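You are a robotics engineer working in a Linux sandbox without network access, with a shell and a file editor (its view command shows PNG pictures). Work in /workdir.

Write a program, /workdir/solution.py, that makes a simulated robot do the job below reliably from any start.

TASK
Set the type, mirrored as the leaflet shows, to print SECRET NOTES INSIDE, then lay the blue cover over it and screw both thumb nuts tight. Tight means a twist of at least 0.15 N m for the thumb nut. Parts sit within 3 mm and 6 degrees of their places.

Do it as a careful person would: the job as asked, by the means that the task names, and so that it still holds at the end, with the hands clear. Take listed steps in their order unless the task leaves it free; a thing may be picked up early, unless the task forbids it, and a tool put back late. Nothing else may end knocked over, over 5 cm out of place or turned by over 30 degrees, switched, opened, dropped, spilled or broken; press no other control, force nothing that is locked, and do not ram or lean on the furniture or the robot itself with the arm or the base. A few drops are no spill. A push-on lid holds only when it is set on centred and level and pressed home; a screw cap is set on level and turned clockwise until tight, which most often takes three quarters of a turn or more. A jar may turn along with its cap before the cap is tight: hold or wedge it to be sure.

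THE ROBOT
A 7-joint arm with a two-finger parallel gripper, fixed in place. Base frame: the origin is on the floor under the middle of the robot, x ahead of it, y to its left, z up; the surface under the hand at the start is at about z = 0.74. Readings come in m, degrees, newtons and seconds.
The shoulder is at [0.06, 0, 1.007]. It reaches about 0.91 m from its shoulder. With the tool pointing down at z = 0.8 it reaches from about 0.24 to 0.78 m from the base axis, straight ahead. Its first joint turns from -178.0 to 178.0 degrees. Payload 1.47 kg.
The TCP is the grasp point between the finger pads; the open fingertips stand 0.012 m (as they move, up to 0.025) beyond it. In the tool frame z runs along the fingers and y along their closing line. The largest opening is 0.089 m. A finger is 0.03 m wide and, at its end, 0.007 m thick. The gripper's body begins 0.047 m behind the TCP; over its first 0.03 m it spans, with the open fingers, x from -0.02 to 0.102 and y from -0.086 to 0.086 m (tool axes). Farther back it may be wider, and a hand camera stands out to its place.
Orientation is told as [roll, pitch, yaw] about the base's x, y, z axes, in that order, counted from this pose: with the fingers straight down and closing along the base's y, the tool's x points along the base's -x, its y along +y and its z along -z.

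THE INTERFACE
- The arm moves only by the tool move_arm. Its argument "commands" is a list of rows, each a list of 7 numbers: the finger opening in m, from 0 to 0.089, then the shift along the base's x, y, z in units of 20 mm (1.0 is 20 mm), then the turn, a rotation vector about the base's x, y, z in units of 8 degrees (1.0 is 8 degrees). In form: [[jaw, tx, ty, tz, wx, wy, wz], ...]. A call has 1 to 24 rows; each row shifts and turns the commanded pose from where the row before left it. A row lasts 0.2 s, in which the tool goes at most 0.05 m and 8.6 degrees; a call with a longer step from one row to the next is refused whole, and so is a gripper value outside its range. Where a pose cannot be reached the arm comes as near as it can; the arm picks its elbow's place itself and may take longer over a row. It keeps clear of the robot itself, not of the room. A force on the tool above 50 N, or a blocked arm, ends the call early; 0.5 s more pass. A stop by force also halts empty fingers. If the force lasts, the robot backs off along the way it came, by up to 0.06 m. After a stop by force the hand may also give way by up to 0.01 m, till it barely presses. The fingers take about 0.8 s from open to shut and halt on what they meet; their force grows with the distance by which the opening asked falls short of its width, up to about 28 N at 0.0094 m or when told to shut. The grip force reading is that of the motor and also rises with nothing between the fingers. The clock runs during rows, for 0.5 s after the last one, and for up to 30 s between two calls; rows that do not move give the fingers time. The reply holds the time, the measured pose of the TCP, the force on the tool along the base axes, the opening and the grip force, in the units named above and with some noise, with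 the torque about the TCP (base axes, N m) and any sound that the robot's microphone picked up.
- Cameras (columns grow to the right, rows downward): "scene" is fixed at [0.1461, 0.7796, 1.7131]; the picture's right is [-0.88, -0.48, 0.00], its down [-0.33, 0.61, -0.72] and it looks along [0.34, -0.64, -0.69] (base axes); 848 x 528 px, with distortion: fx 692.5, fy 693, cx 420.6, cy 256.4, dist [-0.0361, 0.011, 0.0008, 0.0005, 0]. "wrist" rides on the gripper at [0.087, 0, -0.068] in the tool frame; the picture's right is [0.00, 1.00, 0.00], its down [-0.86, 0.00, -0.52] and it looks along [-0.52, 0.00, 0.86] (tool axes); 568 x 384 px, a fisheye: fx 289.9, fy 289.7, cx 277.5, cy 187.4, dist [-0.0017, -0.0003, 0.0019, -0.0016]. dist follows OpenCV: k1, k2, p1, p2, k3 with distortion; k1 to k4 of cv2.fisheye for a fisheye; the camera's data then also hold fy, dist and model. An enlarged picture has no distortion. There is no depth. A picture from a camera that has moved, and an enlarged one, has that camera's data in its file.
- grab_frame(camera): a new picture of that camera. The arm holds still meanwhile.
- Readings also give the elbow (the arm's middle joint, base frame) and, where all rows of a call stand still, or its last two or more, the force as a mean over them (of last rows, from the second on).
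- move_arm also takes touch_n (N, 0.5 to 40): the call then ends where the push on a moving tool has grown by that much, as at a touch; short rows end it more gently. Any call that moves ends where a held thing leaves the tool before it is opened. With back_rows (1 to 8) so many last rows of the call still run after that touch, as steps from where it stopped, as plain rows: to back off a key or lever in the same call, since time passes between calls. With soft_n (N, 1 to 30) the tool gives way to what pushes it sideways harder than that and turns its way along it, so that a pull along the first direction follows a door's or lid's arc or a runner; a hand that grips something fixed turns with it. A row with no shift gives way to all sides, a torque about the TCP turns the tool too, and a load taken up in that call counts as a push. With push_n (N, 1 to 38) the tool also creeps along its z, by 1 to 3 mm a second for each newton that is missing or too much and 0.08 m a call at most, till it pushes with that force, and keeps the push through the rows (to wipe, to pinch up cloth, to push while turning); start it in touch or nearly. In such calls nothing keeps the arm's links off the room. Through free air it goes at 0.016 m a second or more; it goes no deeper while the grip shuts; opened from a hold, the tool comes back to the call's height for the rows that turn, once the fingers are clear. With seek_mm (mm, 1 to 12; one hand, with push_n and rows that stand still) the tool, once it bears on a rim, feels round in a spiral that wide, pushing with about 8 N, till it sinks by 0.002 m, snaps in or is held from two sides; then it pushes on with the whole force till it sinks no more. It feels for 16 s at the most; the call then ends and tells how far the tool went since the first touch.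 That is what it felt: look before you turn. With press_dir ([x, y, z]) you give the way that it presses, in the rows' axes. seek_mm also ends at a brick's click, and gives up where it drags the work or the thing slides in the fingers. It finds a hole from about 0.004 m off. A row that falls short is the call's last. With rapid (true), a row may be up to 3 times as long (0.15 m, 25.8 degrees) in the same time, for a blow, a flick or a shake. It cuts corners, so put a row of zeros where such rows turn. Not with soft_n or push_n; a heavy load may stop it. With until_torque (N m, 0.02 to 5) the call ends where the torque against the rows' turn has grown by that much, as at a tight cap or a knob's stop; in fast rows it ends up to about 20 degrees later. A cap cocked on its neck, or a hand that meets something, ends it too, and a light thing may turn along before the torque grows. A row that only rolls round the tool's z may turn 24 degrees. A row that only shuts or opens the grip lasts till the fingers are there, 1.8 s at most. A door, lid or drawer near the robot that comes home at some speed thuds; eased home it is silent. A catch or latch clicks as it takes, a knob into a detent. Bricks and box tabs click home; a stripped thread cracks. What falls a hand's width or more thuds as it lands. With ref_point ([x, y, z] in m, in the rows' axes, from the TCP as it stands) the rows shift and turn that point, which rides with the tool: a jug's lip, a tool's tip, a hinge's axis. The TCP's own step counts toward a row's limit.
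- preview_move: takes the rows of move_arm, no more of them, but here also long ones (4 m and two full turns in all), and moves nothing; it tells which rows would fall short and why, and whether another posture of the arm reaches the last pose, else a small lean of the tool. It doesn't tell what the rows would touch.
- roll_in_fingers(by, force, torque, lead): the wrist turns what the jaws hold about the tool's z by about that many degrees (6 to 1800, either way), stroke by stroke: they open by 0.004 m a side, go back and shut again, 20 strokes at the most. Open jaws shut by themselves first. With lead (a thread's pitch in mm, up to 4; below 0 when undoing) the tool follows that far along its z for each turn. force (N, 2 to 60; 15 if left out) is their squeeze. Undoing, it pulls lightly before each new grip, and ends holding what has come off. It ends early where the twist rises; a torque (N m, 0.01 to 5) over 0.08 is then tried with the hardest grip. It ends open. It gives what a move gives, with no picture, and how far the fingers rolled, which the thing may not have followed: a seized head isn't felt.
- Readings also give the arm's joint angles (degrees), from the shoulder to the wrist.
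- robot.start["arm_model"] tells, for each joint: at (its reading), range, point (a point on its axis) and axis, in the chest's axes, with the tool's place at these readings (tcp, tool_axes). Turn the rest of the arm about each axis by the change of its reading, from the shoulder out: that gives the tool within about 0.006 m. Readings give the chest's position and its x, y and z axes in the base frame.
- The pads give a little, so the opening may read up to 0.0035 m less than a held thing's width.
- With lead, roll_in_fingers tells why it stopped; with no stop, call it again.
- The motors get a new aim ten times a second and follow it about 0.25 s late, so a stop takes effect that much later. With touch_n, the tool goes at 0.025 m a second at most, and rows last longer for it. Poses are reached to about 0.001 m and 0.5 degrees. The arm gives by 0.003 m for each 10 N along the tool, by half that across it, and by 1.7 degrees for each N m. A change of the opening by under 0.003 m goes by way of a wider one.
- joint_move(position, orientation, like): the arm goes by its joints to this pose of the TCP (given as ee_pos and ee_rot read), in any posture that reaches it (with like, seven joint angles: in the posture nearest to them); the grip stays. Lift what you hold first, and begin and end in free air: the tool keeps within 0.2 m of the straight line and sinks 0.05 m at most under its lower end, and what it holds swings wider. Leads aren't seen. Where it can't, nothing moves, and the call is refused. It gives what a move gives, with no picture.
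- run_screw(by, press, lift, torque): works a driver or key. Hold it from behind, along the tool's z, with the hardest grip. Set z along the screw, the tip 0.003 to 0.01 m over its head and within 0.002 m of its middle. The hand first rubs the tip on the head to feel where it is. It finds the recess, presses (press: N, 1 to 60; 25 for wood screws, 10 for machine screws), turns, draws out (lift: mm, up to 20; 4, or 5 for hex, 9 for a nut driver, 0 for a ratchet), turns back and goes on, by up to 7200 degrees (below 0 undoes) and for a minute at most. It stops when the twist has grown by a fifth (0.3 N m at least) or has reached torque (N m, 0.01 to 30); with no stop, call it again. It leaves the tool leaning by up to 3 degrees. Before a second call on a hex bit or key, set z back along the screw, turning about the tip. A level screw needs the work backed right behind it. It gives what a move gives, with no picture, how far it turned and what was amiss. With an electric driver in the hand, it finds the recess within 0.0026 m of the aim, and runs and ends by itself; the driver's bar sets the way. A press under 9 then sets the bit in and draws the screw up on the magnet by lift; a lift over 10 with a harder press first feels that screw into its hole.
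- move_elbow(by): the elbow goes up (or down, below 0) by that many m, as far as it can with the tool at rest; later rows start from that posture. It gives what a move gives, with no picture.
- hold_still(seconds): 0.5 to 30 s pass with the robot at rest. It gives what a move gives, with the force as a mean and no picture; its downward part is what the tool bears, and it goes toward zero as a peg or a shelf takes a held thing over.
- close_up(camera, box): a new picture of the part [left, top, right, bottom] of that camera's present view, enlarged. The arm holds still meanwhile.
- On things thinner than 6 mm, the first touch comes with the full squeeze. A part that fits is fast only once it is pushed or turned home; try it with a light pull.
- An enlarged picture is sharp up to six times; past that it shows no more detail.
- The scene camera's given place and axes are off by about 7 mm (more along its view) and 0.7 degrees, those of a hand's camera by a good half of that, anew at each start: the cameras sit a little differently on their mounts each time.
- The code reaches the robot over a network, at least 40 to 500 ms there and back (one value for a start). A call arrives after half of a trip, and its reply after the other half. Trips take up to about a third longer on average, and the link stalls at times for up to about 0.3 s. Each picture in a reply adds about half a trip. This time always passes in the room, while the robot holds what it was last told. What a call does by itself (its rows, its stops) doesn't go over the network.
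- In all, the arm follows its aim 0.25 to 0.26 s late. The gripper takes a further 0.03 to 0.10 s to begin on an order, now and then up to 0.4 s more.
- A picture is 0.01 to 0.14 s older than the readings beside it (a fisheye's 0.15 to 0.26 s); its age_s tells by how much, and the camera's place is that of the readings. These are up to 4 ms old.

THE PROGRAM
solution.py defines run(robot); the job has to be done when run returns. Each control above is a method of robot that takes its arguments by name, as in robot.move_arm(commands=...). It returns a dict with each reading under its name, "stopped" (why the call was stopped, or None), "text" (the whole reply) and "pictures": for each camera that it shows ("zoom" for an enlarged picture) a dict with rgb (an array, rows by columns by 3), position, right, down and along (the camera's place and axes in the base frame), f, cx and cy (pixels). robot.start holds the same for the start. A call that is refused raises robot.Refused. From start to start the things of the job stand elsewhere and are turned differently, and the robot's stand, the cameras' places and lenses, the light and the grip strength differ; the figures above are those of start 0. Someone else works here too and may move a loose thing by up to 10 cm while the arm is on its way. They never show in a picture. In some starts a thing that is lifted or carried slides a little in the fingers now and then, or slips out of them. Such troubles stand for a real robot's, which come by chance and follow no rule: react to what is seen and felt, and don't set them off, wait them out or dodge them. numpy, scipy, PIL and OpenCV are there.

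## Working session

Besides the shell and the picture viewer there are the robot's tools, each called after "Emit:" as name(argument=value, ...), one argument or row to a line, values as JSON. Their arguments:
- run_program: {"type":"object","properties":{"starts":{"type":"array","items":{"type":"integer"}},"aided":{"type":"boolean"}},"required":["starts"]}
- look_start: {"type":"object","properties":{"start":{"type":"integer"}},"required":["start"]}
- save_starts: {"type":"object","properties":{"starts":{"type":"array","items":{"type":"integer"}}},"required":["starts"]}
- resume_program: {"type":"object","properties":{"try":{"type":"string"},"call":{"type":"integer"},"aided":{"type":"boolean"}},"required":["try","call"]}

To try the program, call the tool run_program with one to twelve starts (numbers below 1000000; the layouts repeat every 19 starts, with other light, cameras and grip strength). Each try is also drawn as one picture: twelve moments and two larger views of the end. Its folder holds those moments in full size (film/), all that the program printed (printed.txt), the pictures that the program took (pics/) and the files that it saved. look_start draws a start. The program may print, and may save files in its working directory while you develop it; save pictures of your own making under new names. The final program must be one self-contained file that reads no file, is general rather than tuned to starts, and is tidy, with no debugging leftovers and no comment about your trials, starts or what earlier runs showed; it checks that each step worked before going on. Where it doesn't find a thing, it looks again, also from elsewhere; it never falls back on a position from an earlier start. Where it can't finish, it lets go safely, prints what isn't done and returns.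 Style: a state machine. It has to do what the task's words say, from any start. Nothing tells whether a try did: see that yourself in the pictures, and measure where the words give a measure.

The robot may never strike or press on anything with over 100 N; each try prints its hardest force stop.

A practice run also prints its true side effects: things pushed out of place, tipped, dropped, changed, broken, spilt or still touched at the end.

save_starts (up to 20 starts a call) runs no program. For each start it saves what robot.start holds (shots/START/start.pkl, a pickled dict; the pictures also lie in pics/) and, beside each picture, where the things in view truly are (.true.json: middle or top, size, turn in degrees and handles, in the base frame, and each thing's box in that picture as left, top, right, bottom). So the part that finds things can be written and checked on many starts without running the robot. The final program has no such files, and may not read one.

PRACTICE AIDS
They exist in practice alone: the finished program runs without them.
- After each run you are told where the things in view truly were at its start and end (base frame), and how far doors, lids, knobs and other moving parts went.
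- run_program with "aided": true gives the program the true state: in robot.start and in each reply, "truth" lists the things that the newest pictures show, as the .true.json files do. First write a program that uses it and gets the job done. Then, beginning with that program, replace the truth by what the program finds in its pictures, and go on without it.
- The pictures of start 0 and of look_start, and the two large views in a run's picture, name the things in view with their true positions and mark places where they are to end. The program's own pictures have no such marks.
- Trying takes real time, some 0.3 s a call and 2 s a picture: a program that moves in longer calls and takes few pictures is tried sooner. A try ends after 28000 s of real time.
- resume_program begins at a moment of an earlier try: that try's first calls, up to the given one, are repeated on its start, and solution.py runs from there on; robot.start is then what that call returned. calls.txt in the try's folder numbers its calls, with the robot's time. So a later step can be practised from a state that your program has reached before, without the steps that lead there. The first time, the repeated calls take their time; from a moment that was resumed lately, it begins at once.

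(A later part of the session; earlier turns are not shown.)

```bash
cd /workdir && cat src/b_vision.py
```

```text
# ---------------------------------------------------------------- pictures

def pixels(lens, rays):
    """Pixels of rays given in the camera's axes; a whole wrist picture is a fisheye's."""
    if lens.get("model") == "fisheye":
        radius = np.hypot(rays[..., 0], rays[..., 1]) + 1e-12
        angle = np.arctan2(radius, rays[..., 2])
        gain = angle * np.polyval([*lens["dist"][::-1], 1.0], angle ** 2) / radius
    else:
        gain = 1 / np.maximum(rays[..., 2], 1e-3)
    return (rays[..., :2] * gain[..., None] * [lens["f"], lens.get("fy", lens["f"])]
            + [lens["cx"], lens["cy"]])


class View:
    """A wrist picture with its camera, corrected for how the camera really sits."""

    def __init__(self, picture, opening, mount, white):
        self.picture = picture
        rgb = cv2.GaussianBlur(np.asarray(picture["rgb"], np.float32) / white, (0, 0), 0.6)
        self.grey = rgb.mean(2)
        self.light = self.grey / (cv2.GaussianBlur(self.grey, (0, 0), 15) + 12)
        self.tint = rgb[..., 0] - rgb[..., 2]
        self.warmth = self.tint / (rgb[..., 0] + rgb[..., 2] + 16)
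        self.blue = np.clip(-self.warmth, 0, None)
        u, _, vt = np.linalg.svd([picture["right"], picture["down"], picture["along"]])
        self.given_axes = u @ vt
        self.hand = np.eye(4)
        self.hand[:3, :3] = self.given_axes.T @ CAMERA_AXES
        self.hand[:3, 3] = picture["position"] - self.hand[:3, :3] @ CAMERA_AT
        self.set_mount(mount)
        self.clear = np.ones(self.grey.shape, np.float32)
        for box in hand_boxes(opening)[:6]:
            self.hide(apply(self.hand, corners(box + [[-0.001], [0.001]])))

    def copy(self):
        twin = copy(self)
        twin.clear = self.clear.copy()
        return twin

    def set_mount(self, mount):
        self.axes = Rotation.from_rotvec(mount[3:]).as_matrix() @ self.given_axes
        self.eye = np.asarray(self.picture["position"]) + mount[:3] @ self.given_axes

    def project(self, points):
        return pixels(self.picture, (np.asarray(points) - self.eye) @ self.axes.T)

    def scale(self, point):
        """Pixels for each m at that point."""
        return self.picture["f"] / np.linalg.norm(point - self.eye, axis=-1)

    def silhouette(self, points):
        mask = np.zeros(self.grey.shape, np.uint8)
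        hull = cv2.convexHull(np.round(self.project(points) * 8).astype(np.int32))
        return cv2.fillConvexPoly(mask, hull, 1, shift=3) > 0

    def hide(self, points):
        """Mark what a convex thing with these corners covers."""
        self.clear[self.silhouette(points)] = 0

    def sample(self, channel, points):
        return read(channel, self.project(points))

    def sees(self, points):
        return self.sample(self.clear, points) > 0.99

    def chart(self, channel, middle, half, step):
        """A channel and its clear part as seen from straight above, x to the right, y down."""
        line = np.arange(-round(half / step), round(half / step) + 1) * step
        points = np.stack([*np.meshgrid(line, line), np.zeros((len(line),) * 2)], -1) + middle
        uv = self.project(points).astype(np.float32)
        return (cv2.remap(channel, uv, None, cv2.INTER_LINEAR, borderMode=cv2.BORDER_REPLICATE),
                cv2.remap(self.clear, uv, None, cv2.INTER_LINEAR) > 0.99, points)

    def footprint(self, z):
        """Middle and half width of what an enlarged picture shows at that height."""
        lens = self.picture
        height, width = self.grey.shape
        rays = np.c_[(grid([0, width], [0, height]) - [lens["cx"], lens["cy"]]) / lens["f"],
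                     np.ones(4)] @ self.axes
        rays[:, 2] = np.minimum(rays[:, 2], -0.5 * np.hypot(rays[:, 0], rays[:, 1]))
        ground = self.eye + rays * ((z - self.eye[2]) / rays[:, 2:])
        return (ground.min(0) + ground.max(0)) / 2, np.ptp(ground, axis=0).max() / 2


def read(channel, uv):
    return map_coordinates(channel, [uv[..., 1], uv[..., 0]], order=1)


# ---------------------------------------------------------------- fitting outlines

def sides(half, z, middle=(0.0, 0.0), spacing=0.005):
    """Points on a level rectangle, each with its outward direction."""
    edges = []
    for axis, sign in itertools.product((0, 1), (1, -1)):
        count = int(2 * half[1 - axis] / spacing)
        part = np.zeros((count, 2, 3))
        part[:, 0] = (*middle, z)
        part[:, 0, axis] += sign * half[axis]
        part[:, 0, 1 - axis] += np.linspace(-1, 1, count) * (half[1 - axis] - 0.003)
        part[:, 1, axis] = sign
        edges.append(part)
    return np.concatenate(edges)


def facing(view, pose, edges):
    """How squarely the wall under each edge faces the camera, below 0 if it is turned away."""
    sight = apply(inverse(pose), view.eye) - edges[:, 0]
    return (sight * edges[:, 1]).sum(1) / np.linalg.norm(sight, axis=1)


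def inward(edges):
    return edges * [[1], [-1]]


def lowered_walls(view, pose, edges, thickness):
    """The silhouette of a slab: its lower edge where its wall is seen, else its upper one."""
    edges = edges.copy()
    edges[facing(view, pose, edges) > 0, 0, 2] -= thickness
    return edges


PLATE_RIM = sides(PLATE_HALF, PLATE_TOP)
PLATE_FACE = sides(np.subtract(PLATE_HALF, 0.0002), PLATE_TOP)
CELL_RIMS = np.concatenate([sides(CELL_HALF, PLATE_TOP, (x, y), 0.0045) for _, x, y in CELLS])


def plate_edges(view, pose):
    """The plate's edges that show well from here, with the direction in which it gets lighter."""
    scale = view.scale(place_of(pose))
    return np.concatenate([lowered_walls(view, pose, PLATE_RIM, PLATE_TOP),
                           inward(PLATE_FACE)[facing(view, pose, PLATE_FACE) * scale > 300],
                           CELL_RIMS[facing(view, pose, CELL_RIMS) * scale < -420]])


@cache
def cover_rim():
    body, tab = sides(COVER_BODY, COVER_THICK), sides(COVER_TAB, COVER_THICK)
    slots = [sides((0.011 * len(word) - 0.0015, 0.0105), COVER_THICK, (0, (1 - row) * 0.037))
             for row, word in enumerate(LINES)]
    return np.concatenate([body[abs(body[:, 0, 1]) > COVER_TAB[1] + 0.002],
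                           tab[abs(tab[:, 0, 0]) > COVER_BODY[0] + 0.002], *map(inward, slots)])


def cover_edges(view, pose):
    return inward(lowered_walls(view, pose, cover_rim(), COVER_THICK))


def nut_edges(view, pose):
    rim = np.stack([circle(NUT_RADIUS - 0.0003, NUT_HEIGHT - 0.0005, 72), circle(1, 0, 72)], 1)
    return inward(lowered_walls(view, pose, rim, NUT_HEIGHT - 0.001))


def trace(view, channel, pose, edges, reach, contrast):
    """Find each edge across its direction; gives the points found, their pixels and normals."""
    points, rising = apply(pose, edges[:, 0]), edges[:, 1] @ pose[:3, :3].T
    uv = view.project(points)
    along = view.project(points + 1e-4 * np.cross(pose[:3, 2], rising)) - uv
    along /= np.linalg.norm(along, axis=1, keepdims=True)
    normal = along[:, ::-1] * [-1, 1]
    normal *= np.sign(((view.project(points + 1e-4 * rising) - uv) * normal).sum(1))[:, None]
    reach = max(2.0, reach * view.scale(place_of(pose)))
    steps = np.arange(-reach, reach + 0.01, 0.25)
    line = uv[:, None] + steps[:, None] * normal[:, None]
    profile = sum(read(channel, line + k * along[:, None]) for k in (-1.5, 0, 1.5)) / 3
    slope = gaussian_filter1d(np.gradient(profile, steps, axis=1), 2, axis=1)
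    seen = (read(view.clear, line) > 0.99).all(1)
    peak = slope.argmax(1).clip(1, len(steps) - 2)
    a, b, c = (slope[np.arange(len(peak)), peak + k] for k in (-1, 0, 1))
    offset = steps[peak] + 0.25 * np.clip(0.5 * (a - c) / (a - 2 * b + c - 1e-9), -1, 1)
    good = seen & (b > contrast) & (peak > 1) & (peak < len(steps) - 2)
    return edges[good, 0], (uv + offset[:, None] * normal)[good], normal[good], seen.sum()


def misfit(view, pose, found):
    points, uv, normal, _ = found
    return ((view.project(apply(pose, points)) - uv) * normal).sum(1)


def nudged(pose, change, freedoms):
    """The pose moved in its own axes; freedoms 0 to 5 are x, y, z, roll, pitch and yaw."""
    full = np.zeros(6)
    full[list(freedoms)] = change
    return pose @ frame(full[:3] / 1000, *full[:2:-1])


LEVEL, FREE = (0, 1, 5), (0, 1, 2, 3, 4, 5)


def fit_edges(view, channel, pose, edges_of, freedoms, reaches, contrast=0.02, slack=0.0003):
    """Fit a thing's edges; gives its pose, the share of its edges that fit and what was found."""
    for reach in reaches:
        found = trace(view, channel, pose, edges_of(view, pose), reach, contrast)
        if len(found[0]) < 12:
            return pose, 0.0, found
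        tolerance = max(0.7, slack * view.scale(place_of(pose)))
        change = least_squares(
            lambda x: np.r_[misfit(view, nudged(pose, x, freedoms), found), 0.05 * x],
            np.zeros(len(freedoms)), loss="cauchy", f_scale=tolerance * max(0.5, reach / 0.003)).x
        pose = nudged(pose, change, freedoms)
    return pose, (abs(misfit(view, pose, found)) < tolerance).sum() / found[3], found


def search(view, channel, edges, z, middle, half, yaws, step=0.002):
    """The level pose at which a flat outline best matches the picture."""
    image, clear, points = view.chart(channel, (*middle[:2], z + edges[0, 0, 2]), half, step)
    slopes = np.stack(np.gradient(cv2.GaussianBlur(image, (0, 0), 1.5))[::-1], -1)
    slopes /= np.linalg.norm(slopes, axis=-1, keepdims=True) + 0.015
    slopes *= cv2.erode(clear.astype(np.uint8), np.ones((7, 7)))[..., None]
    size = int(np.linalg.norm(edges[:, 0, :2], axis=1).max() / step) + 2
    best = (-1.0, None)
    for yaw in yaws:
        turned = apply(frame(yaw=yaw), edges)
        column, row = np.round(turned[:, 0, :2] / step).astype(int).T + size
        stencil = np.zeros((2 * size + 1, 2 * size + 1, 2), np.float32)
        stencil[row, column] = turned[:, 1, :2] / len(edges)
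        score = sum(cv2.filter2D(slopes[..., k], -1, stencil[..., k],
                                 borderType=cv2.BORDER_CONSTANT) for k in (0, 1))
        if score.max() > best[0]:
            best = (score.max(), frame((*points.reshape(-1, 3)[score.argmax(), :2], z), yaw))
    return best[1], best[0]


# ---------------------------------------------------------------- finding the things

def find_plate(view, table, middle, half, yaw=-90.0, spread=90):
    yaws = yaw + np.arange(-spread, spread + 1, 2)
    return search(view, view.light, PLATE_RIM, table, middle, half, yaws)


def plate_support(view, pose):
    """The share of the plate's edges that are seen where they should be, lengthwise or across."""
    edges, shares = plate_edges(view, pose), []
    for axis in (0, 1):
        found = trace(view, view.light, pose, edges[edges[:, 1, axis] != 0], 0.0012, 0.02)
        near = abs(misfit(view, pose, found)) < max(0.8, 0.0005 * view.scale(place_of(pose)))
        shares.append(near.sum() / max(found[3], 10))
    return min(shares)


def fit_plate(view, near):
    """The plate's pose, a few mm from that one at most, and how well the picture supports it."""
    best = (near, 0.0)
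    starts = [(near, (0.0012, 0.001))] + [(near @ frame((x, y, 0)), (0.0035, 0.002, 0.001))
                                          for x in (0, 0.004, -0.004) for y in (0, 0.004, -0.004)]
    for start, reaches in starts:
        pose = fit_edges(view, view.light, start, plate_edges, LEVEL, reaches)[0]
        support = plate_support(view, pose)
        if support > best[1] + 0.05:
            best = (pose, support)
        if best[1] > 0.8:
            break
    return best


def find_cover(view, z, middle, half):
    return search(view, view.blue, inward(cover_rim()), z, middle, half, np.arange(-180, 0, 2.5))


def find_leaflet(view, table):
    """The middle of the leaflet's lower edge, by its blue figure and the panel around that."""
    def is_blue(x, y):
        return (((abs(x) < 0.136) & (abs(y - 0.179) < 0.089) | (abs(x) < 0.192) & (abs(y - 0.179) < 0.032))
                & (np.hypot(abs(x) - 0.167, y - 0.179) > 0.021))

    spots = grid(np.linspace(-0.21, 0.21, 29), np.linspace(0.06, 0.29, 16), [0.0])
    wanted = is_blue(spots[:, 0], spots[:, 1]).astype(float)
    wanted = (wanted - wanted.mean()) / np.linalg.norm(wanted - wanted.mean())
    blue = cv2.morphologyEx((view.blue > 0.2).astype(np.float32), cv2.MORPH_CLOSE, np.ones((31, 31)))
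    blue = cv2.GaussianBlur(blue, (0, 0), 3)
    best = (0.5, None)
    slope = frame(roll=90 - LEAFLET_LEAN)
    places = grid(np.arange(0.6, 1.05, 0.015), np.arange(-0.5, 0.5, 0.015), [table])
    for yaw in range(-110, -69, 5):
        seen = view.sample(blue, places[:, None] + apply(frame(yaw=yaw) @ slope, spots))
        score = seen @ wanted / (np.linalg.norm(seen - seen.mean(1, keepdims=True), axis=1) + 1)
        if score.max() > best[0]:
            best = (score.max(), frame(places[score.argmax()], yaw))
    if best[1] is None:
        return None
    panel = apply(slope, sides((0.197, 0.095), 0.0, (0, 0.178), 0.01))
    pose, share, _ = fit_edges(view, view.light, best[1], lambda *_: panel, LEVEL,
                               (0.02, 0.012, 0.006, 0.004), slack=0.003)
    log("leaflet fit", place_of(pose), yaw_of(pose), share)  #DBG
    return pose if share > 0.5 else best[1]


@cache
def glyph(letter, blur):
    """The letter as a picture of ink, 0.1 mm to the pixel, with y running down."""
    ink = np.zeros((241, 241), np.uint8)
    outlines = [np.array(part.split(), np.int32).reshape(-1, 2) + 120
                for part in GLYPHS[letter].split("|")]
    return cv2.GaussianBlur(cv2.fillPoly(ink, outlines, 1).astype(np.float32), (0, 0), blur)


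def unit(values):
    values = values - values.mean(-1, keepdims=True)
    return values / (np.linalg.norm(values, axis=-1, keepdims=True) + 1e-9)


BLOT = grid(*[np.linspace(-0.011, 0.011, 29)] * 2, [0.0])
FACE = grid(np.linspace(-0.0068, 0.0068, 28), np.linspace(-0.008, 0.008, 33), [LETTER_HEIGHT])
SHADING = np.linalg.qr(np.transpose([(FACE[:, 0] / 0.007) ** i * (FACE[:, 1] / 0.008) ** j
                                     for i in range(3) for j in range(3 - i)]))[0]
PROBES = np.diag([0.2, 0.2, 1.5])


def ink_at(letter, points, blur=3):
    return read(glyph(letter, blur), points[..., :2] * 1e4 + 120)


@cache
def blot_shapes():
    """Each letter at every turn around its centre of ink."""
    names, shapes = [], []
    for letter in GLYPHS:
        ink = ink_at(letter, BLOT)
        centre = ink @ BLOT / ink.sum()
        for yaw in range(0, 180 if letter in SAME_BOTH_WAYS else 360, 6):
            names.append((letter, yaw, centre))
            shapes.append(unit(ink_at(letter, apply(frame(centre, -yaw), BLOT))))
    return names, np.array(shapes)


def letter_misfit(view, letter, pose):
    """A function that tells, for poses near this one, what the letter leaves unexplained of the
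    block's top. The letter is raised, so its walls show, and the light on it is uneven."""
    sight = FACE - apply(inverse(pose), view.eye)
    blur = max(2, round(1e4 / view.scale(apply(pose, FACE[0]))))
    ink = np.max([ink_at(letter, FACE - sight / sight[:, 2:] * depth, blur)
                  for depth in (0, 0.0004, 0.0008)], 0)
    lettered = np.linalg.qr(np.c_[SHADING * (1 - ink)[:, None], ink])[0]

    def rest(poses):
        seen = view.sample(view.grey, np.array([apply(pose, FACE) for pose in poses]))
        plain = seen - seen @ SHADING @ SHADING.T
        left = np.where((plain @ ink)[:, None] < 0, seen - seen @ lettered @ lettered.T, plain)
        grain = np.full((len(seen), 1), 20.0)
        return np.c_[left, grain] / np.linalg.norm(np.c_[plain, grain], axis=1, keepdims=True)
    return rest


def likeness_of(rest):
    return np.sqrt(max(0.0, 1 - (rest ** 2).sum()))


def fit_letter(view, letter, pose):
    """Fit a standing block by the letter on its top; gives the pose and the likeness, 1 at best."""
    rest = letter_misfit(view, letter, pose)
    nearby = [shifted(pose, by) for by in grid(*[np.linspace(-0.0018, 0.0018, 5)] * 2, [0.0])]
    pose = nearby[(rest(nearby) ** 2).sum(1).argmin()]
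    probes = [nudged(np.eye(4), change, LEVEL) for change in np.r_[np.zeros((1, 3)), PROBES, -PROBES]]
    for _ in range(6):
        left = rest(pose @ probes)
        change = np.linalg.lstsq((left[1:4] - left[4:]).T / 2, -left[0], rcond=None)[0]
        pose = nudged(pose, np.clip(change, -3, 3) @ PROBES, LEVEL)
    return pose, likeness_of(rest([pose]))


@dataclass
class Thing:
    kind: str
    pose: np.ndarray
    score: float = 0.0


def block_corners(pose):
    return apply(pose, np.concatenate([corners(FOOT), corners(STEM), corners(RUBBER)]))


def is_wooden(view, pose):
    """Whether wood shows where the block's flanks would, as far as they can be seen."""
    top = view.silhouette(apply(pose, corners(RUBBER) * [1.1, 1.1, 1]))
    flanks = view.silhouette(block_corners(pose)) & (view.clear > 0) & ~top
    if view.blue[top].mean() > 0.06:
        return False
    return flanks.sum() < 0.3 * top.sum() or np.mean(view.warmth[flanks] > 0.12) > 0.6


def read_letter(view, blot, centre, table):
    """The block that best explains a dark blot around that centre, or None."""
    names, shapes = blot_shapes()
    likeness = shapes @ unit(blot)
    tried, fits = [], []
    for index in np.argsort(-likeness)[:30]:
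        letter, yaw, ink = names[index]
        if likeness[index] < max(0.7, likeness.max() - 0.1):
            break
        if all(letter != other or abs(wrap(yaw - turn)) > 30 for other, turn in tried):
            tried.append((letter, yaw))
            guess = frame((*centre[:2], table), yaw) @ frame(-ink)
            fits.append(Thing(letter, *fit_letter(view, letter, guess)))
    return max(fits, key=lambda fit: fit.score, default=None)


def find_blocks(view, table):
    """The blocks that stand on the table, each with its letter."""
    step = 0.0004
    area = view.footprint(table + LETTER_HEIGHT)
    grey, clear, points = view.chart(view.grey, *area, step)
    wood = cv2.blur(np.float32(view.chart(view.warmth, *area, step)[0] > 0.15), (65, 65))
    paper = cv2.dilate(cv2.GaussianBlur(grey, (0, 0), 1), np.ones((21, 21)))
    blocks = []
    for darker in (0.6, 0.45, 0.72):
        count, labels, stats, centres = cv2.connectedComponentsWithStats(
            np.uint8((grey < darker * paper) & clear), connectivity=4)
        for label in range(1, count):
            width, height, size = stats[label, 2:] * [step, step, step ** 2]
            column, row = centres[label].astype(int)
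            centre = points[row, column]
            if (not (30e-6 < size < 160e-6 and 0.010 < max(width, height) < 0.021)
                    or wood[row, column] < 0.02
                    or any(apart(frame(centre), block.pose) < 0.012 for block in blocks)):
                continue
            spots = np.round(BLOT[:, :2] / step + centres[label]).astype(int).clip(0, len(grey) - 1)
            block = read_letter(view, 1.0 * (labels[spots[:, 1], spots[:, 0]] == label), centre, table)
            if (block and block.score > 0.89 and view.sees(apply(block.pose, FACE[::5])).all()
                    and is_wooden(view, block.pose)):
                blocks.append(block)
    return blocks


def nut_corners(pose):
    return apply(pose, np.r_[circle(NUT_RADIUS, 0), circle(NUT_RADIUS, NUT_HEIGHT)])


def find_nuts(view, z):
    """The nuts that lie at that height: round, of the right size, yellow and with a hole."""
    step = 0.001
    warmth, clear, points = view.chart(view.warmth, *view.footprint(z + NUT_HEIGHT), step)
    radius = np.hypot(*np.mgrid[-24:25, -24:25]) * step
    rim, around = (0.010 < radius) & (radius < 0.013), (0.018 < radius) & (radius < 0.024)
    score = cv2.filter2D(np.clip(warmth, 0, 0.9) * clear, -1, rim / rim.sum() - around / around.sum())
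    peaks = (score > 0.2) & (score == cv2.dilate(score, np.ones((21, 21))))
    nuts = []
    for centre in points[peaks]:
        pose, share, _ = fit_edges(view, view.warmth, frame((*centre[:2], z)), nut_edges, (0, 1),
                                   (0.005, 0.003, 0.002), contrast=0.01, slack=0.0007)
        if view.sees(nut_corners(pose)).all():
            brass = np.percentile(view.warmth[view.silhouette(nut_corners(pose))], 90)
            beside = view.sample(view.warmth, apply(pose, circle(0.027, NUT_HEIGHT / 2)))
            if (brass > 0.5 and share > 0.4 or share > 0.9) and np.mean(beside > 0.4) < 0.2:
                nuts.append(Thing("nut", pose, share))
    return nuts


def stud_depth(view, near):
    """How far the grey end of the stud lies below the top of the nut, or None if it doesn't show."""
    def far_rim(view, pose):
        edges = nut_edges(view, pose)
        return edges[edges[:, 0, 2] > NUT_HEIGHT / 2]

    fits = [fit_edges(view, view.tint / 200, raised(near, by), far_rim, (0, 1), (0.003, 0.0015),
                      0.01, 0.0006) for by in (0, 0.003)]
    pose, share, _ = max(fits, key=lambda fit: fit[1])
    sight = apply(inverse(pose), view.eye) - NUT_HEIGHT * UP
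    hole = grid(*[np.linspace(-0.004, 0.004, 33)] * 2, [NUT_HEIGHT])
    grey = hole[view.sample(view.warmth, apply(pose, hole)) < 0.12]
    log("stud", share, len(grey))  #DBG
    if share < 0.4 or len(grey) < 100:
        return None
    along = grey[:, :2] @ sight[:2] / np.linalg.norm(sight[:2])
    log("stud ends", np.percentile(along, [2, 50, 98]) * 1000, sight[2] / np.linalg.norm(sight[:2]))  #DBG
    return (np.percentile(along, 2) + STUD_END) * sight[2] / np.linalg.norm(sight[:2])


def fit_held_block(view, letter, expected):
    """Where a block sits in the fingers, by its letter and the edges of its foot and rubber.
    One picture doesn't tell how low it hangs, so its foot keeps the height that is expected."""
    rest = letter_misfit(view, letter, view.hand @ expected)
    taps = np.linspace(-2, 2, 9)
    weights = taps * np.exp(-taps ** 2 / 2) / 2.3
    edges = np.array([(FOOT[0][0] + FOOT_BEVEL, 0, 0), (RUBBER[0][0], 0, RUBBER[0][2])])
    edges = edges[:, None, None] + grid([0.0], np.linspace(-0.006, 0.006, 7), [0.0])

    wood = np.median(view.sample(view.tint, apply(view.hand @ expected, edges[0, 0] + (0.001, 0, 0.016))))
    tint = view.tint / max(2 * wood, 40)

    def pose_of(x):
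        return frame((x[0] / 1000, np.clip(x[1], -0.3, 0.3) / 1000, expected[2, 3]), pitch=2 * x[2])

    def parts(x, blur=0.0002):
        pose = view.hand @ pose_of(x)
        lines = edges + taps[:, None, None] * blur * np.array([0.7, 0, 0.7])
        foot, rubber = view.sample(tint, apply(pose, lines)).mean(2) @ weights
        return likeness_of(rest([pose])), foot, -rubber

    def cost(x, blur):
        return -np.dot(parts(x, blur), (1, 1.5, 0.7))

    def refine(x):
        for blur in (0.0006, 0.0002):
            simplex = x + np.r_[np.zeros((1, 3)), np.eye(3)] * blur * 1000
            x = minimize(cost, x, (blur,), "Nelder-Mead",
                         options={"initial_simplex": simplex, "xatol": 0.02, "fatol": 1e-4}).x
        return x

    trials = [np.array([top - 1.1 * pitch, 0.0, pitch]) + [expected[0, 3] * 1000, 0, 0]
              for top in np.arange(-10, 10.1, 0.8) for pitch in np.arange(-10, 10.1, 1.0)]
    best = min(map(refine, sorted(trials, key=lambda x: cost(x, 0.0007))[:3]),
               key=lambda x: cost(x, 0.0002))
    likeness, foot, _ = parts(best)
    log("held", (best * [1, 1, 2] - [expected[0, 3] * 1000, 0, 0]).round(2), np.round(parts(best), 3))  #DBG
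    return pose_of(best) if likeness > 0.55 and foot > 0.06 else None


def find_blobs(view, warm, z):
    """The middles of the patches of wood or brass that could be a block or a nut."""
    chart, clear, points = view.chart(warm, *view.footprint(z), 0.001)
    patches = cv2.morphologyEx(np.uint8((chart > 0.5) & clear), cv2.MORPH_OPEN, np.ones((5, 5)))
    _, _, stats, centres = cv2.connectedComponentsWithStats(patches)
    return [points[int(row), int(column)] for (column, row), area in zip(centres[1:], stats[1:, 4])
            if 70 < area < 2500]


STRAY_PARTS = {"stray block": (corners(FOOT), corners(STEM)), "stray nut": (nut_corners(np.eye(4)),)}
RUBBER_CORNERS = corners((RUBBER[0], (*RUBBER[1][:2], LETTER_HEIGHT)))
ATTITUDES = [(heading, lean, spin) for lean in (0, 25, 55, 94, 135, 180)
             for heading in range(0, 360, 24 if lean % 180 else 360) for spin in range(0, 180, 30)]


def inside(view, points, uv):
    """How many pixels deep these pixels lie in the silhouette of a convex thing."""
    hull = cv2.convexHull(np.float32(view.project(points)))[:, 0]
    normals = (np.roll(hull, -1, 0) - hull)[:, ::-1] * [-1, 1]
    normals /= np.linalg.norm(normals, axis=1, keepdims=True) + 1e-9
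    return (uv @ normals.T - (hull * normals).sum(1)).min(1)


def warm_shape(view, kind, pose, uv, blur):
    """How far these pixels would show the wood or brass of a thing in that pose, from 0 to 1."""
    depth = np.max([inside(view, apply(pose, part), uv) for part in STRAY_PARTS[kind]], 0)
    if kind == "stray block" and apply(inverse(pose), view.eye)[2] > STEM[1][2]:
        depth = np.minimum(depth, -inside(view, apply(pose, RUBBER_CORNERS), uv))
    return expit(depth / (blur * view.scale(place_of(pose))))


def fit_stray(evidence, near):
    """The block or nut, lying anyhow near that point, that explains what several views show.
    Each piece of evidence is a view, its unexplained warm pixels and the pixels that count."""
    disc = grid(*[np.arange(-0.03, 0.0301, 0.0013)] * 2)
    disc = disc[np.linalg.norm(disc, axis=1) < 0.03]
    for _ in range(3):
        windows = [view.project(near) + disc * view.scale(near) for view, _, _ in evidence]
        seen = [(view, uv[counts], read(warm, uv[counts])) for (view, warm, care), uv in zip(evidence, windows)
                for counts in [read(np.float32(care), uv) > 0.99]]
        middles = [(view, warm @ uv / warm.sum()) for view, uv, warm in seen if warm.sum() > 25]
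        if len(middles) < 2:
            return None
        near = least_squares(lambda point: np.concatenate(
            [view.project(point) - middle for view, middle in middles] + [50 * (point - near)]), near).x
    warm = np.concatenate([part for _, _, part in seen])

    def shape(kind, pose, blur):
        return np.concatenate([warm_shape(view, kind, pose, uv, blur) for view, uv, _ in seen])

    def refine(kind, pose):
        for blur in (0.0012, 0.0004):
            change = least_squares(lambda x: shape(kind, nudged(pose, x, FREE), blur) - warm, np.zeros(6),
                                   x_scale=(1, 1, 1, 4, 4, 4), ftol=1e-3, max_nfev=20,
                                   jac=lambda x: jacobian(lambda x: shape(kind, nudged(pose, x, FREE), blur), x)).x
            pose = nudged(pose, change, FREE)
        model = shape(kind, pose, 0.0002)
        return Thing(kind, pose, 2 * (model @ warm) / (model @ model + warm @ warm))

    fits = []
    for kind, height, count in (("stray block", 0.013, 8), ("stray nut", NUT_HEIGHT / 2, 2)):
        poses = [frame(near, heading, lean) @ frame((0, 0, -height), spin) for heading, lean, spin in ATTITUDES
                 if kind == "stray block" or not spin]
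        poses.sort(key=lambda pose: np.linalg.norm(shape(kind, pose, 0.0012) - warm))
        fits += [refine(kind, pose) for pose in poses[:count]]
    log("stray fits", [(f.kind[6], round(float(f.score), 3), round(lean_of(f.pose))) for f in fits])  #DBG
    return max(fits, key=lambda fit: fit.score)


def jacobian(function, x, step=0.05):
    at = function(x)
    return np.transpose([(function(x + step * change) - at) / step for change in np.eye(len(x))])


def calibrate(views, plate, mount):
    """Fit how the camera sits and where the plate lies to pictures from several sides."""
    found = []
    for view in views:
        pose, _ = find_plate(view, plate[2, 3], place_of(plate), 0.16, yaw_of(plate), 8)
        found.append(fit_edges(view, view.light, pose, plate_edges, FREE, (0.004, 0.003, 0.002))[2])

    def residuals(x):
        for view in views:
            view.set_mount(x[:6] / 1000)
        pose = nudged(plate, x[6:], (0, 1, 2, 5))
        return np.concatenate([misfit(view, pose, edges) for view, edges in zip(views, found)])

    x = np.r_[mount * 1000, np.zeros(4)]
    for scale, reach in ((5.0, 0.003), (1.0, 0.002), (0.4, 0.0015), (0.4, 0.0015)):
        x = least_squares(lambda x: np.r_[residuals(x), 0.02 * x], x, loss="cauchy", f_scale=scale).x
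        residuals(x)
        pose = nudged(plate, x[6:], (0, 1, 2, 5))
        found = [trace(view, view.light, pose, plate_edges(view, pose), reach, 0.02) for view in views]
    shares = [(abs(misfit(view, pose, edges)) < 0.7).sum() / max(edges[3], 60)
              for view, edges in zip(views, found)]
    log("calibration", x.round(2), np.round(shares, 2), [e[3] for e in found], place_of(pose).round(5), yaw_of(pose))  #DBG
    return x[:6] / 1000, pose, min(shares)
```

```bash
cd /workdir && cat src/c_arm.py src/d_world.py
```

```text
# ---------------------------------------------------------------- the arm

class Arm:
    """Moves and pictures. It keeps the measured pose, and the aim from which rows count."""

    def __init__(self, robot):
        self.robot = robot
        self.lens = robot.start["pictures"]["wrist"]
        self.mount = np.zeros(6)
        self.white = np.ones(3, np.float32)
        self.bias = np.zeros(3)
        self.jaw = OPEN
        self.calls = 0  #DBG
        self.note(robot.start)

    def note(self, reply, aim=None):
        """Take in a reply; False if the call was stopped or fell short."""
        self.reply = reply
        roll, pitch, yaw = reply["ee_rot"]
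        self.pose = frame(reply["ee_pos"] + self.bias, yaw, pitch, roll)
        self.width = reply["width"]
        done = not reply["stopped"] and "out of reach" not in reply["text"]
        self.aim = aim if done and aim is not None else self.pose
        extra = [l[:150] for l in reply['text'].split('\n') if not l.startswith(('time', 'ee_', 'contact_f', 'ft_t', 'width', 'finger_f', 'joint', 'elbow', 'chest', 'mean force'))]  #DBG
        log('   #%d' % self.calls, 't', reply['time'], place_of(self.pose), reply['ee_rot'], 'e', ((place_of(self.pose) - place_of(self.aim)) * 1000).round(1), 'F', reply['contact_force'], 'Tz', reply['ft_torque'][2], 'w', reply['width'], 'q', [round(q) for q in reply['joint angles']], *extra); self.calls += 1  #DBG
        return done

    def send(self, rows, **options):
        """Run rows of (shift, turn); False if they were stopped or fell short."""
        for first in range(0, len(rows), 24):
            aim, commands = self.aim.copy(), []
            for shift, turn in rows[first:first + 24]:
                aim[:3, 3] += shift
                aim[:3, :3] = Rotation.from_rotvec(turn, degrees=True).as_matrix() @ aim[:3, :3]
                commands.append([float(x) for x in (self.jaw, *shift / 0.02, *turn / 8)])
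            reply = self.robot.move_arm(commands=commands, **options)
            if not self.note(reply, None if "push_n" in options else aim):
                return False
        return True

    def follow(self, poses, rest=0, **options):
        rows = []
        for shift, turn in map(step_from, [self.aim] + poses, poses):
            count = int(max(np.linalg.norm(shift) / 0.049, np.linalg.norm(turn) / 8.5)) + 1
            rows += [(shift / count, turn / count)] * count
        done = self.send(rows + [STILL] * rest, **options)
        if done and rest:
            self.aim = shifted(self.aim, 0.2 * (place_of(self.pose) - place_of(self.aim)))
        return done

    def go(self, goal, rest=0, **options):
        return self.follow(between(self.aim, goal), rest, **options)

    def feel(self, goal, force=5.0, stride=0.005, rest=0):
        """Go slowly and stop at a touch; False if something was touched."""
        return self.follow(between(self.aim, goal, stride), rest, touch_n=force)

    def lower(self, by, force, stride=0.0025):
        """Go straight down and stop at a touch; False if something was touched."""
        count = int(by / stride) + 1
        return self.send([(-by / count * UP, np.zeros(3))] * count, touch_n=force)

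    def seek(self, width, force=8.0):
        """Bear down and feel round, that many mm wide; False if it felt to no end."""
        return not self.send([STILL] * 3, push_n=force, seek_mm=width, press_dir=[0.0, 0.0, -1.0])

    def roll(self, by, stride=24.0, **options):
        """Turn about the tool's own axis, below 0 clockwise; False if that was stopped."""
        count = int(abs(by) / (stride - 0.1)) + 1
        return self.send([(np.zeros(3), by / count * self.aim[:3, 2])] * count, **options)

    def twist(self, torque):
        """Turn what is between the fingers clockwise until it takes that torque; False if it didn't."""
        reply = self.robot.roll_in_fingers(by=200, force=30, torque=torque, lead=1000 * THREAD)
        self.note(reply)
        self.jaw = self.width
        return "rose to the torque" in (reply["stopped"] or "")

    def settle(self, goal, tolerance=0.0003, tries=5, turn_tolerance=0.3):
        """Work off the little that the joints' friction leaves of a move."""
        for _ in range(tries):
            shift, turn = step_from(self.pose, goal)
            there = np.hypot(*shift[:2]) < tolerance and abs(shift[2]) < 0.0008
            if there and abs(turn).max() < turn_tolerance or np.linalg.norm(shift) > 0.01:
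                break
            turn = np.clip(turn, -4, 4) * (abs(turn) > turn_tolerance / 2)
            self.send([(0.6 * shift, 0.8 * turn), STILL])

    def jump(self, goal):
        """Go by the joints, into the posture with the elbow up."""
        like = [azimuth(place_of(goal)), 20, 0, 100, 0, 70, 180 - twist_of(goal)]
        self.note(self.robot.joint_move(
            position=[float(x) for x in place_of(goal) - self.bias],
            orientation=[0.0, float(pitch_of(goal)), float(yaw_of(goal))],
            like=[float(x) for x in like]), goal)
        self.send([STILL])

    def mind_elbow(self, limit):
        """Bring the elbow back up if it has swung farther aside than that."""
        wrist = apply(self.pose, WRIST_BACK * UP)
        aside = frame(yaw=azimuth(wrist))[:3, 1] @ (self.reply["elbow"] - SHOULDER)
        if abs(aside) > limit:
            self.note(self.robot.move_elbow(by=0.2))

    def is_tangled(self):
        """Whether the wrist has turned over or the first joints work against each other."""
        angles = self.reply["joint angles"]
        return angles[5] < 0 or abs(angles[4]) > 100 or abs(angles[2]) > 100

    def grip(self, jaw):
        self.jaw = jaw
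        self.send([STILL])
        return self.width

    def look(self, point=None, half=142):
        """A whole wrist picture, or an enlarged one of half that many pixels around a point."""
        if point is None:
            picture = self.robot.grab_frame(camera="wrist")["pictures"]["wrist"]
        else:
            ray = CAMERA_AXES @ (apply(inverse(self.pose), point) - CAMERA_AT)
            size = np.array(self.lens["rgb"].shape[1::-1])
            middle = np.clip(pixels(self.lens, ray), half, size - half)
            box = [int(x) for x in (*(middle - half), *(middle + half))]
            picture = self.robot.close_up(camera="wrist", box=box)["pictures"]["zoom"]
        view = View(picture, self.width, self.mount, self.white)
        off = place_of(view.hand) - place_of(self.pose)
        log('   #%d picture' % self.calls, 'off', (off * 1000).round(1), 'opening', self.width); self.calls += 1  #DBG
        self.bias = self.bias + 0.3 * np.clip(off, -0.001, 0.001)
        return view


# ---------------------------------------------------------------- what lies where, and how to take it

def solid(box, spacing=0.004):
    return grid(*[np.linspace(low, high, int((high - low) / spacing) + 2) for low, high in zip(*box)])


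def slab(half, low, high, spacing=0.005):
    return solid(((-half[0], -half[1], low), (half[0], half[1], high)), spacing)


BLOCK_SOLID = np.r_[solid(FOOT), solid((STEM[0], (*STEM[1][:2], LETTER_HEIGHT)))]
NUT_SOLID = np.concatenate([circle(r, z) for r in (0.007, NUT_RADIUS) for z in (0, 0.006, NUT_HEIGHT)])
PLATE_SOLID = np.concatenate([slab(PLATE_HALF, 0.008, PLATE_TOP), *(
    slab((0.004, 0.004), PLATE_TOP, STUD_TOP) + (x, 0, 0) for x in (STUD_X, -STUD_X))])
COVER_SOLID = np.r_[slab(COVER_BODY, 0, COVER_THICK), slab(COVER_TAB, 0, COVER_THICK)]
REST_HALF = (0.06, 0.065)
REST_SOLID = slab(REST_HALF, -0.008, 0)
SOLIDS = {"nut": NUT_SOLID, "stray nut": NUT_SOLID, "cover": COVER_SOLID}


def solid_of(kind):
    return SOLIDS.get(kind, BLOCK_SOLID)


def tent(leaflet):
    """Points of the leaflet's face and of the back that props it up."""
    face = apply(frame(roll=90 - LEAFLET_LEAN), grid(np.linspace(-LEAFLET_HALF, LEAFLET_HALF, 44),
                                                     np.linspace(0, LEAFLET_SLOPE, 32), [0.0]))
    return apply(leaflet, np.r_[face, face * [1, -1, 1] + [0, 2 * face[:, 1].max(), 0]])


def gap(hand, opening, points):
    """The least distance between the hand and these points."""
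    local = apply(inverse(hand), points)
    local = local[(abs(local[:, :2]) < 0.15).all(1)]
    boxes = hand_boxes(opening)
    outside = np.maximum(boxes[:, :1] - local, local - boxes[:, 1:]).clip(0)
    return np.linalg.norm(outside, axis=-1).min(initial=0.05)


@dataclass
class Grasp:
    """A hand pose, the opening on the way in, the width to expect, and whether the thing can go
    to its place like that or has to be put down and taken anew. For a stray thing, the place is
    any on the table where it stands; its pose in the hand and the pitch to put it down are given."""
    hand: np.ndarray
    opening: float
    width: float
    final: bool
    hold: np.ndarray = None
    release: float = None


def corner_grasp(pose, yaw, pitch, ahead, height, width):
    """The hand, pitched, with its lowest fingertip corner so far past the thing's axis."""
    side = -1 if pitch < 0 else 1
    return (frame(place_of(pose), yaw) @ frame((side * ahead, 0, height), pitch=pitch)
            @ frame((-side * 0.015, 0, fingertip(width))))


PITCHES = (0, 15, -15, 25, 35, 45, 55)


def block_grasps(block):
    """Ways to take a standing block, the better ones first."""
    for skew, lift in itertools.product((0, 15, -15), (0.0, 0.006)):
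        for pitch, quarter in itertools.product(PITCHES, (0, 2, 1, 3)):
            width = 2 * STEM[1][1 - quarter % 2]
            hand = corner_grasp(block.pose, yaw_of(block.pose) + 90 * quarter + skew, pitch,
                                0.011 * (1 - abs(pitch) / 45), lift + (0.0105 if pitch else 0.0126), width)
            right_way = quarter == 0 or quarter == 2 and block.kind in SAME_BOTH_WAYS
            yield Grasp(hand, width + (0.019 if skew else 0.014), width,
                        right_way and not (skew or lift or pitch))


def nut_grasps(nut):
    """Ways to take a nut that lies flat, the better ones first."""
    for pitch, twist in itertools.product(PITCHES, sorted(range(30, 331, 15), key=lambda t: abs(t - 200))):
        width = 2 * NUT_RADIUS
        hand = corner_grasp(nut.pose, azimuth(place_of(nut.pose)) + twist, pitch,
                            0.003 if pitch else 0.015, 0.002, width)
        yield Grasp(hand, 0.04, width, not pitch)


def cover_grasps(cover):
    """Ways to take the cover by a tab, with the camera above it, the better ones first."""
    for depth, pitch, turn in itertools.product((0.006, 0.002, -0.001), (0, 12, -12, 24), (0, 180)):
        tab = cover.pose @ frame(yaw=turn) @ frame((0.094, 0, 0))
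        width = 2 * COVER_TAB[1]
        hand = corner_grasp(tab, yaw_of(tab), pitch, 0.015, -depth - 0.008 * np.sin(np.radians(abs(pitch))), width)
        yield Grasp(hand, 0.056, width, True)


def release_for(kind, hold, pitch):
    """The pitch at which to put down a stray thing, and the quarter turns that it then still
    lacks to stand."""
    lean = np.degrees(np.arctan2(hold[0, 2], hold[2, 2]))
    period, slack = (180, 40) if kind == "stray nut" else (360, 22)
    if abs(hold[1, 2]) > 0.5:
        return pitch, 1
    for rest in (0, 94, -94):
        for release in sorted(range(-28, 67, 2), key=lambda r: abs(wrap(lean + r - rest, period))):
            if abs(wrap(lean + release - rest, period)) > slack:
                break
            hand = frame(pitch=release)
            if lowest(hand, hand_corners(0.03)) > lowest(hand @ hold, solid_of(kind)) + 0.002:
                return release, abs(rest) // 94
    return pitch, 2


def stray_grasps(stray):
    """Ways to take a thing that lies anyhow, first those by which it can be stood up."""
    pose, ranked = stray.pose, []
    if stray.kind == "stray nut":
        pose = frame(place_of(pose), np.degrees(np.arctan2(pose[1, 2], pose[0, 2])), lean_of(pose))
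    points = apply(pose, solid_of(stray.kind))
    middle = (points.min(0) + points.max(0)) / 2
    ground = frame((*middle[:2], points[:, 2].min()))
    lines = [axis for axis in np.r_[pose[:3, :3].T, -pose[:3, :3].T] if abs(axis[2]) < 0.75]
    if stray.kind == "stray nut" and abs(pose[2, 2]) > 0.9:
        lines = circle(1, 0) @ pose[:3, :3].T
    for line in lines:
        yaw, roll = np.degrees([np.arctan2(-line[0], line[1]), np.arcsin(line[2])])
        aligned = frame(middle, yaw, roll=-roll) @ inverse(frame(middle, yaw)) @ pose
        for pitch, ahead, height in itertools.product(
                (0, -15, -25, 25, 40, 55), (0.015, 0.008, 0.0, 0.022, 0.03), (0.002, 0.008, 0.014, 0.02)):
            hand = corner_grasp(ground, yaw, pitch, ahead, height, 0.02)
            local = apply(inverse(hand), points)
            pad = local[(abs(local[:, 0]) < 0.015) & (local[:, 2] > -fingertip(0.02))]
            if len(pad) < 0.2 * len(points):
                continue
            hand = hand @ frame((0, (pad[:, 1].min() + pad[:, 1].max()) / 2, 0))
            hold, width = inverse(hand) @ aligned, np.ptp(pad[:, 1])
            release, turns = release_for(stray.kind, hold, pitch)
            stands = turns == 0
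            cost = (3 * turns + 4 * (not is_sideways(hand)) + abs(roll) / 15 + abs(pitch) / 100
                    + 4 * max(0, 0.5 - len(pad) / len(points))
                    + stands * (1 - abs((frame(pitch=release) @ hold)[2, 2])) * 10)
            ranked += [(cost + extra, Grasp(hand, width + gape, width, stands, hold, release))
                       for gape, extra in ((0.016, 0), (0.007, 4))]
    return [grasp for _, grasp in sorted(ranked, key=lambda entry: entry[0])]


def is_same(old, new):
    if "cover" in (old.kind, new.kind) or old.kind in STRAY_PARTS:
        return old.kind == new.kind == "cover"
    return apart(old.pose, new.pose) < 0.016


class World:
    """What is known of the table."""

    def __init__(self):
        self.table = 0.74
        self.plate = self.rest = None
        self.leaflet = np.zeros((0, 3))
        self.things = []
        self.ground = []
        self.set_cells = []
        self.type = {}
        self.covered = False
        self.tight = []
        self.blobs = []
        self.foreign = []

    def cell(self, index):
        return self.plate @ frame((*CELLS[index][1:], CELL_FLOOR))

    def stud(self, side):
        return self.plate @ frame((side * STUD_X, 0, 0))

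    def loose(self, kind):
        return [thing for thing in self.things if thing.kind == kind]

    def forget(self, thing):
        self.things = [other for other in self.things if other is not thing]

    def learn(self, things):
        """Take note of things that were seen; they replace what was thought to be there."""
        for thing in things:
            self.things = [old for old in self.things if not is_same(old, thing)] + [thing]
            self.ground.append(place_of(thing.pose)[:2])

    def is_bare(self, pose):
        """Whether a place has bare table under it, as far as the big things go."""
        spreads = [(self.plate, PLATE_HALF), (self.rest, REST_HALF)]
        spreads += [(cover.pose, half) for cover in self.loose("cover") for half in (COVER_BODY, COVER_TAB)]
        return all(under is None or (abs(apply(inverse(under), place_of(pose))[:2]) > half).any()
                   for under, half in spreads)

    def within_work(self, points, margin):
        """Whether these places lie among those where the job's things were seen."""
        area = cv2.convexHull(np.float32(self.ground + list(apply(self.plate, PLATE_RIM[::9, 0])[:, :2])) * 1000)
        return [cv2.pointPolygonTest(area, tuple(point[:2] * 1000), True) > -1000 * margin for point in points]

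    def unexplained(self, view):
        """A picture's wood and brass that nothing known accounts for, and the pixels that count."""
        blocks = [self.cell(index) for index in self.set_cells]
        blocks += [thing.pose for thing in self.things if thing.kind not in SOLIDS]
        nuts = [thing.pose for thing in self.things if thing.kind.endswith("nut")]
        nuts += [raised(self.stud(side), NUT_SEAT) for side in self.tight]
        known = [self.leaflet, *map(block_corners, blocks), *map(nut_corners, nuts)]
        bare = [apply(pose, RUBBER_CORNERS[1::2] * [0.8, 0.8, 1]) for pose in blocks if pose[2, 2] > 0.99]
        if self.rest is not None:
            known.append(apply(self.rest, slab(np.add(REST_HALF, 0.004), -COVER_REST, 0, 1)))
        bare += [apply(cover.pose @ frame((0, y, 0)), slab((COVER_BODY[0], 0.006), COVER_THICK, COVER_THICK, 1))
                 for cover in self.loose("cover") for y in (0.0185, -0.0185)]
        known, bare = (np.any([np.zeros(view.grey.shape), *map(view.silhouette, shapes)], 0) for shapes in (known, bare))
        size = 2 * round(0.0012 * view.scale(view.eye * [1, 1, 0] + self.table * UP)) + 1
        known = cv2.dilate(np.uint8(known), np.ones((size, size))) > 0
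        warm = np.clip((view.warmth - 0.1) / 0.12, 0, 1)
        counts = (view.clear > 0) & (~known | bare & (warm > 0.8))
        return warm * counts, counts

    def obstacles(self, but=None):
        clouds = [self.leaflet, apply(self.plate, PLATE_SOLID)]
        clouds += [apply(self.cell(index), BLOCK_SOLID) for index in self.set_cells]
        clouds += [apply(thing.pose, solid_of(thing.kind)) for thing in self.things if thing is not but]
        clouds += [apply(raised(self.stud(side), NUT_SEAT), NUT_SOLID) for side in self.tight]
        if self.covered:
            clouds.append(apply(raised(self.plate, COVER_SEAT), COVER_SOLID))
        if self.rest is not None:
            clouds.append(apply(self.rest, REST_SOLID))
        return np.concatenate(clouds)

    def has_room(self, hand, opening, obstacles, margin=0.003):
        """Whether the hand can come down to that pose and leave it again."""
        poses = [raised(hand, by) for by in (0, 0.02, APPROACH)]
        return (all(reachable(pose) for pose in poses)
                and lowest(hand, hand_corners(0.03)) > self.table - 0.0002
                and all(gap(pose, opening, obstacles) > margin for pose in poses[:2])
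                and all(gap(pose, opening, self.leaflet) > 0.008 for pose in poses))

    def grasp_for(self, thing, margin=0.003, skip=0):
        """The best way to take a thing that has room, or a later one."""
        obstacles = self.obstacles(but=thing)
        ways = {"nut": nut_grasps, "cover": cover_grasps}.get(
            thing.kind, stray_grasps if thing.kind in STRAY_PARTS else block_grasps)
        roomy = (grasp for grasp in ways(thing) if self.has_room(grasp.hand, grasp.opening, obstacles, margin))
        return [None, *itertools.islice(roomy, skip + 1)][-1]

    def free_places(self, near):
        """Places among the work, where there is table, that have room around them."""
        spots = grid(np.arange(0.36, 0.75, 0.015), np.arange(-0.6, 0.6, 0.015))
        spots = spots[self.within_work(spots, 0.01)]
        room = cKDTree(self.obstacles()[:, :2]).query(spots)[0]
        order = np.argsort(np.linalg.norm(spots - near[:2], axis=1) - 8 * np.minimum(room, 0.055))
        return [np.r_[spot, self.table] for spot in spots[order][room[order] > 0.025]]

    def parking(self, kind, hold, pitch, opening, near):
        """A hand pose that puts the held thing down where it is easy to take again."""
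        obstacles, fallback = self.obstacles(), None
        hanging = frame(pitch=pitch) @ hold
        points = apply(hanging, solid_of(kind))
        underside = frame((*points.mean(0)[:2], points[:, 2].min()), round(yaw_of(hanging) / 90) * 90)
        checks = 0
        for spot, twist in itertools.product(self.free_places(near), (180, 225, 135, 270, 90, 0)):
            hand = frame(spot, azimuth(spot) + twist) @ inverse(underside) @ frame(pitch=pitch)
            if 50 < twist_of(hand) < 310 and is_sideways(hand) and self.has_room(hand, opening, obstacles, 0.008):
                fallback, checks = hand if fallback is None else fallback, checks + 1
                again = self.grasp_for(Thing(kind, hand @ hold), 0.001 if kind in STRAY_PARTS else 0.008)
                if again and again.final and reachable(shifted(again.hand, 0.03 * spot * [1, 1, 0])):
                    return hand
                if checks > (8 if kind in STRAY_PARTS else 60):
                    break
        return fallback

    def gate(self, pose):
        """A pose near this one at which the arm has room to move by its joints."""
        place = place_of(pose)
        place[:2] *= min(1, GATE_REACH / np.hypot(*place[:2]))
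        place[2] = max(place[2], self.table + GATE_HEIGHT)
        return frame(place, azimuth(place) + twist_of(pose), pitch_of(pose))

    def route(self, start, goal, opening):
        """Hand poses from here to there, above the things and clear of the leaflet."""
        lifted = raised(start, max(0, self.table + CARRY - start[2, 3]))
        hub = np.r_[0.52, np.clip((start[1, 3] + goal[1, 3]) / 2, -0.25, 0.25), max(lifted[2, 3], goal[2, 3])]
        hubs = [frame(hub, azimuth(hub) + twist_of(end), pitch_of(end)) for end in (start, goal)]
        ways = [[], hubs[:1], hubs[1:], hubs]
        if max(pitch_of(start), pitch_of(goal)) > 30 and abs(twist_of(start) - twist_of(goal)) > 30:
            upright = [frame(place_of(end), yaw_of(end), min(15, pitch_of(end))) for end in (lifted, goal)]
            ways = [upright, upright[:1], upright[1:]] + ways
        for stops in ways:
            stops = [lifted, *stops, goal]
            poses = [pose for a, b in zip(stops, stops[1:]) for pose in between(a, b)]
            if all(reachable(pose, 0.008, 10) and gap(pose, opening, self.leaflet) > 0.008 for pose in poses[:-1]):
                break
        return (between(start, lifted) if lifted[2, 3] > start[2, 3] + 0.002 else []) + poses
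```

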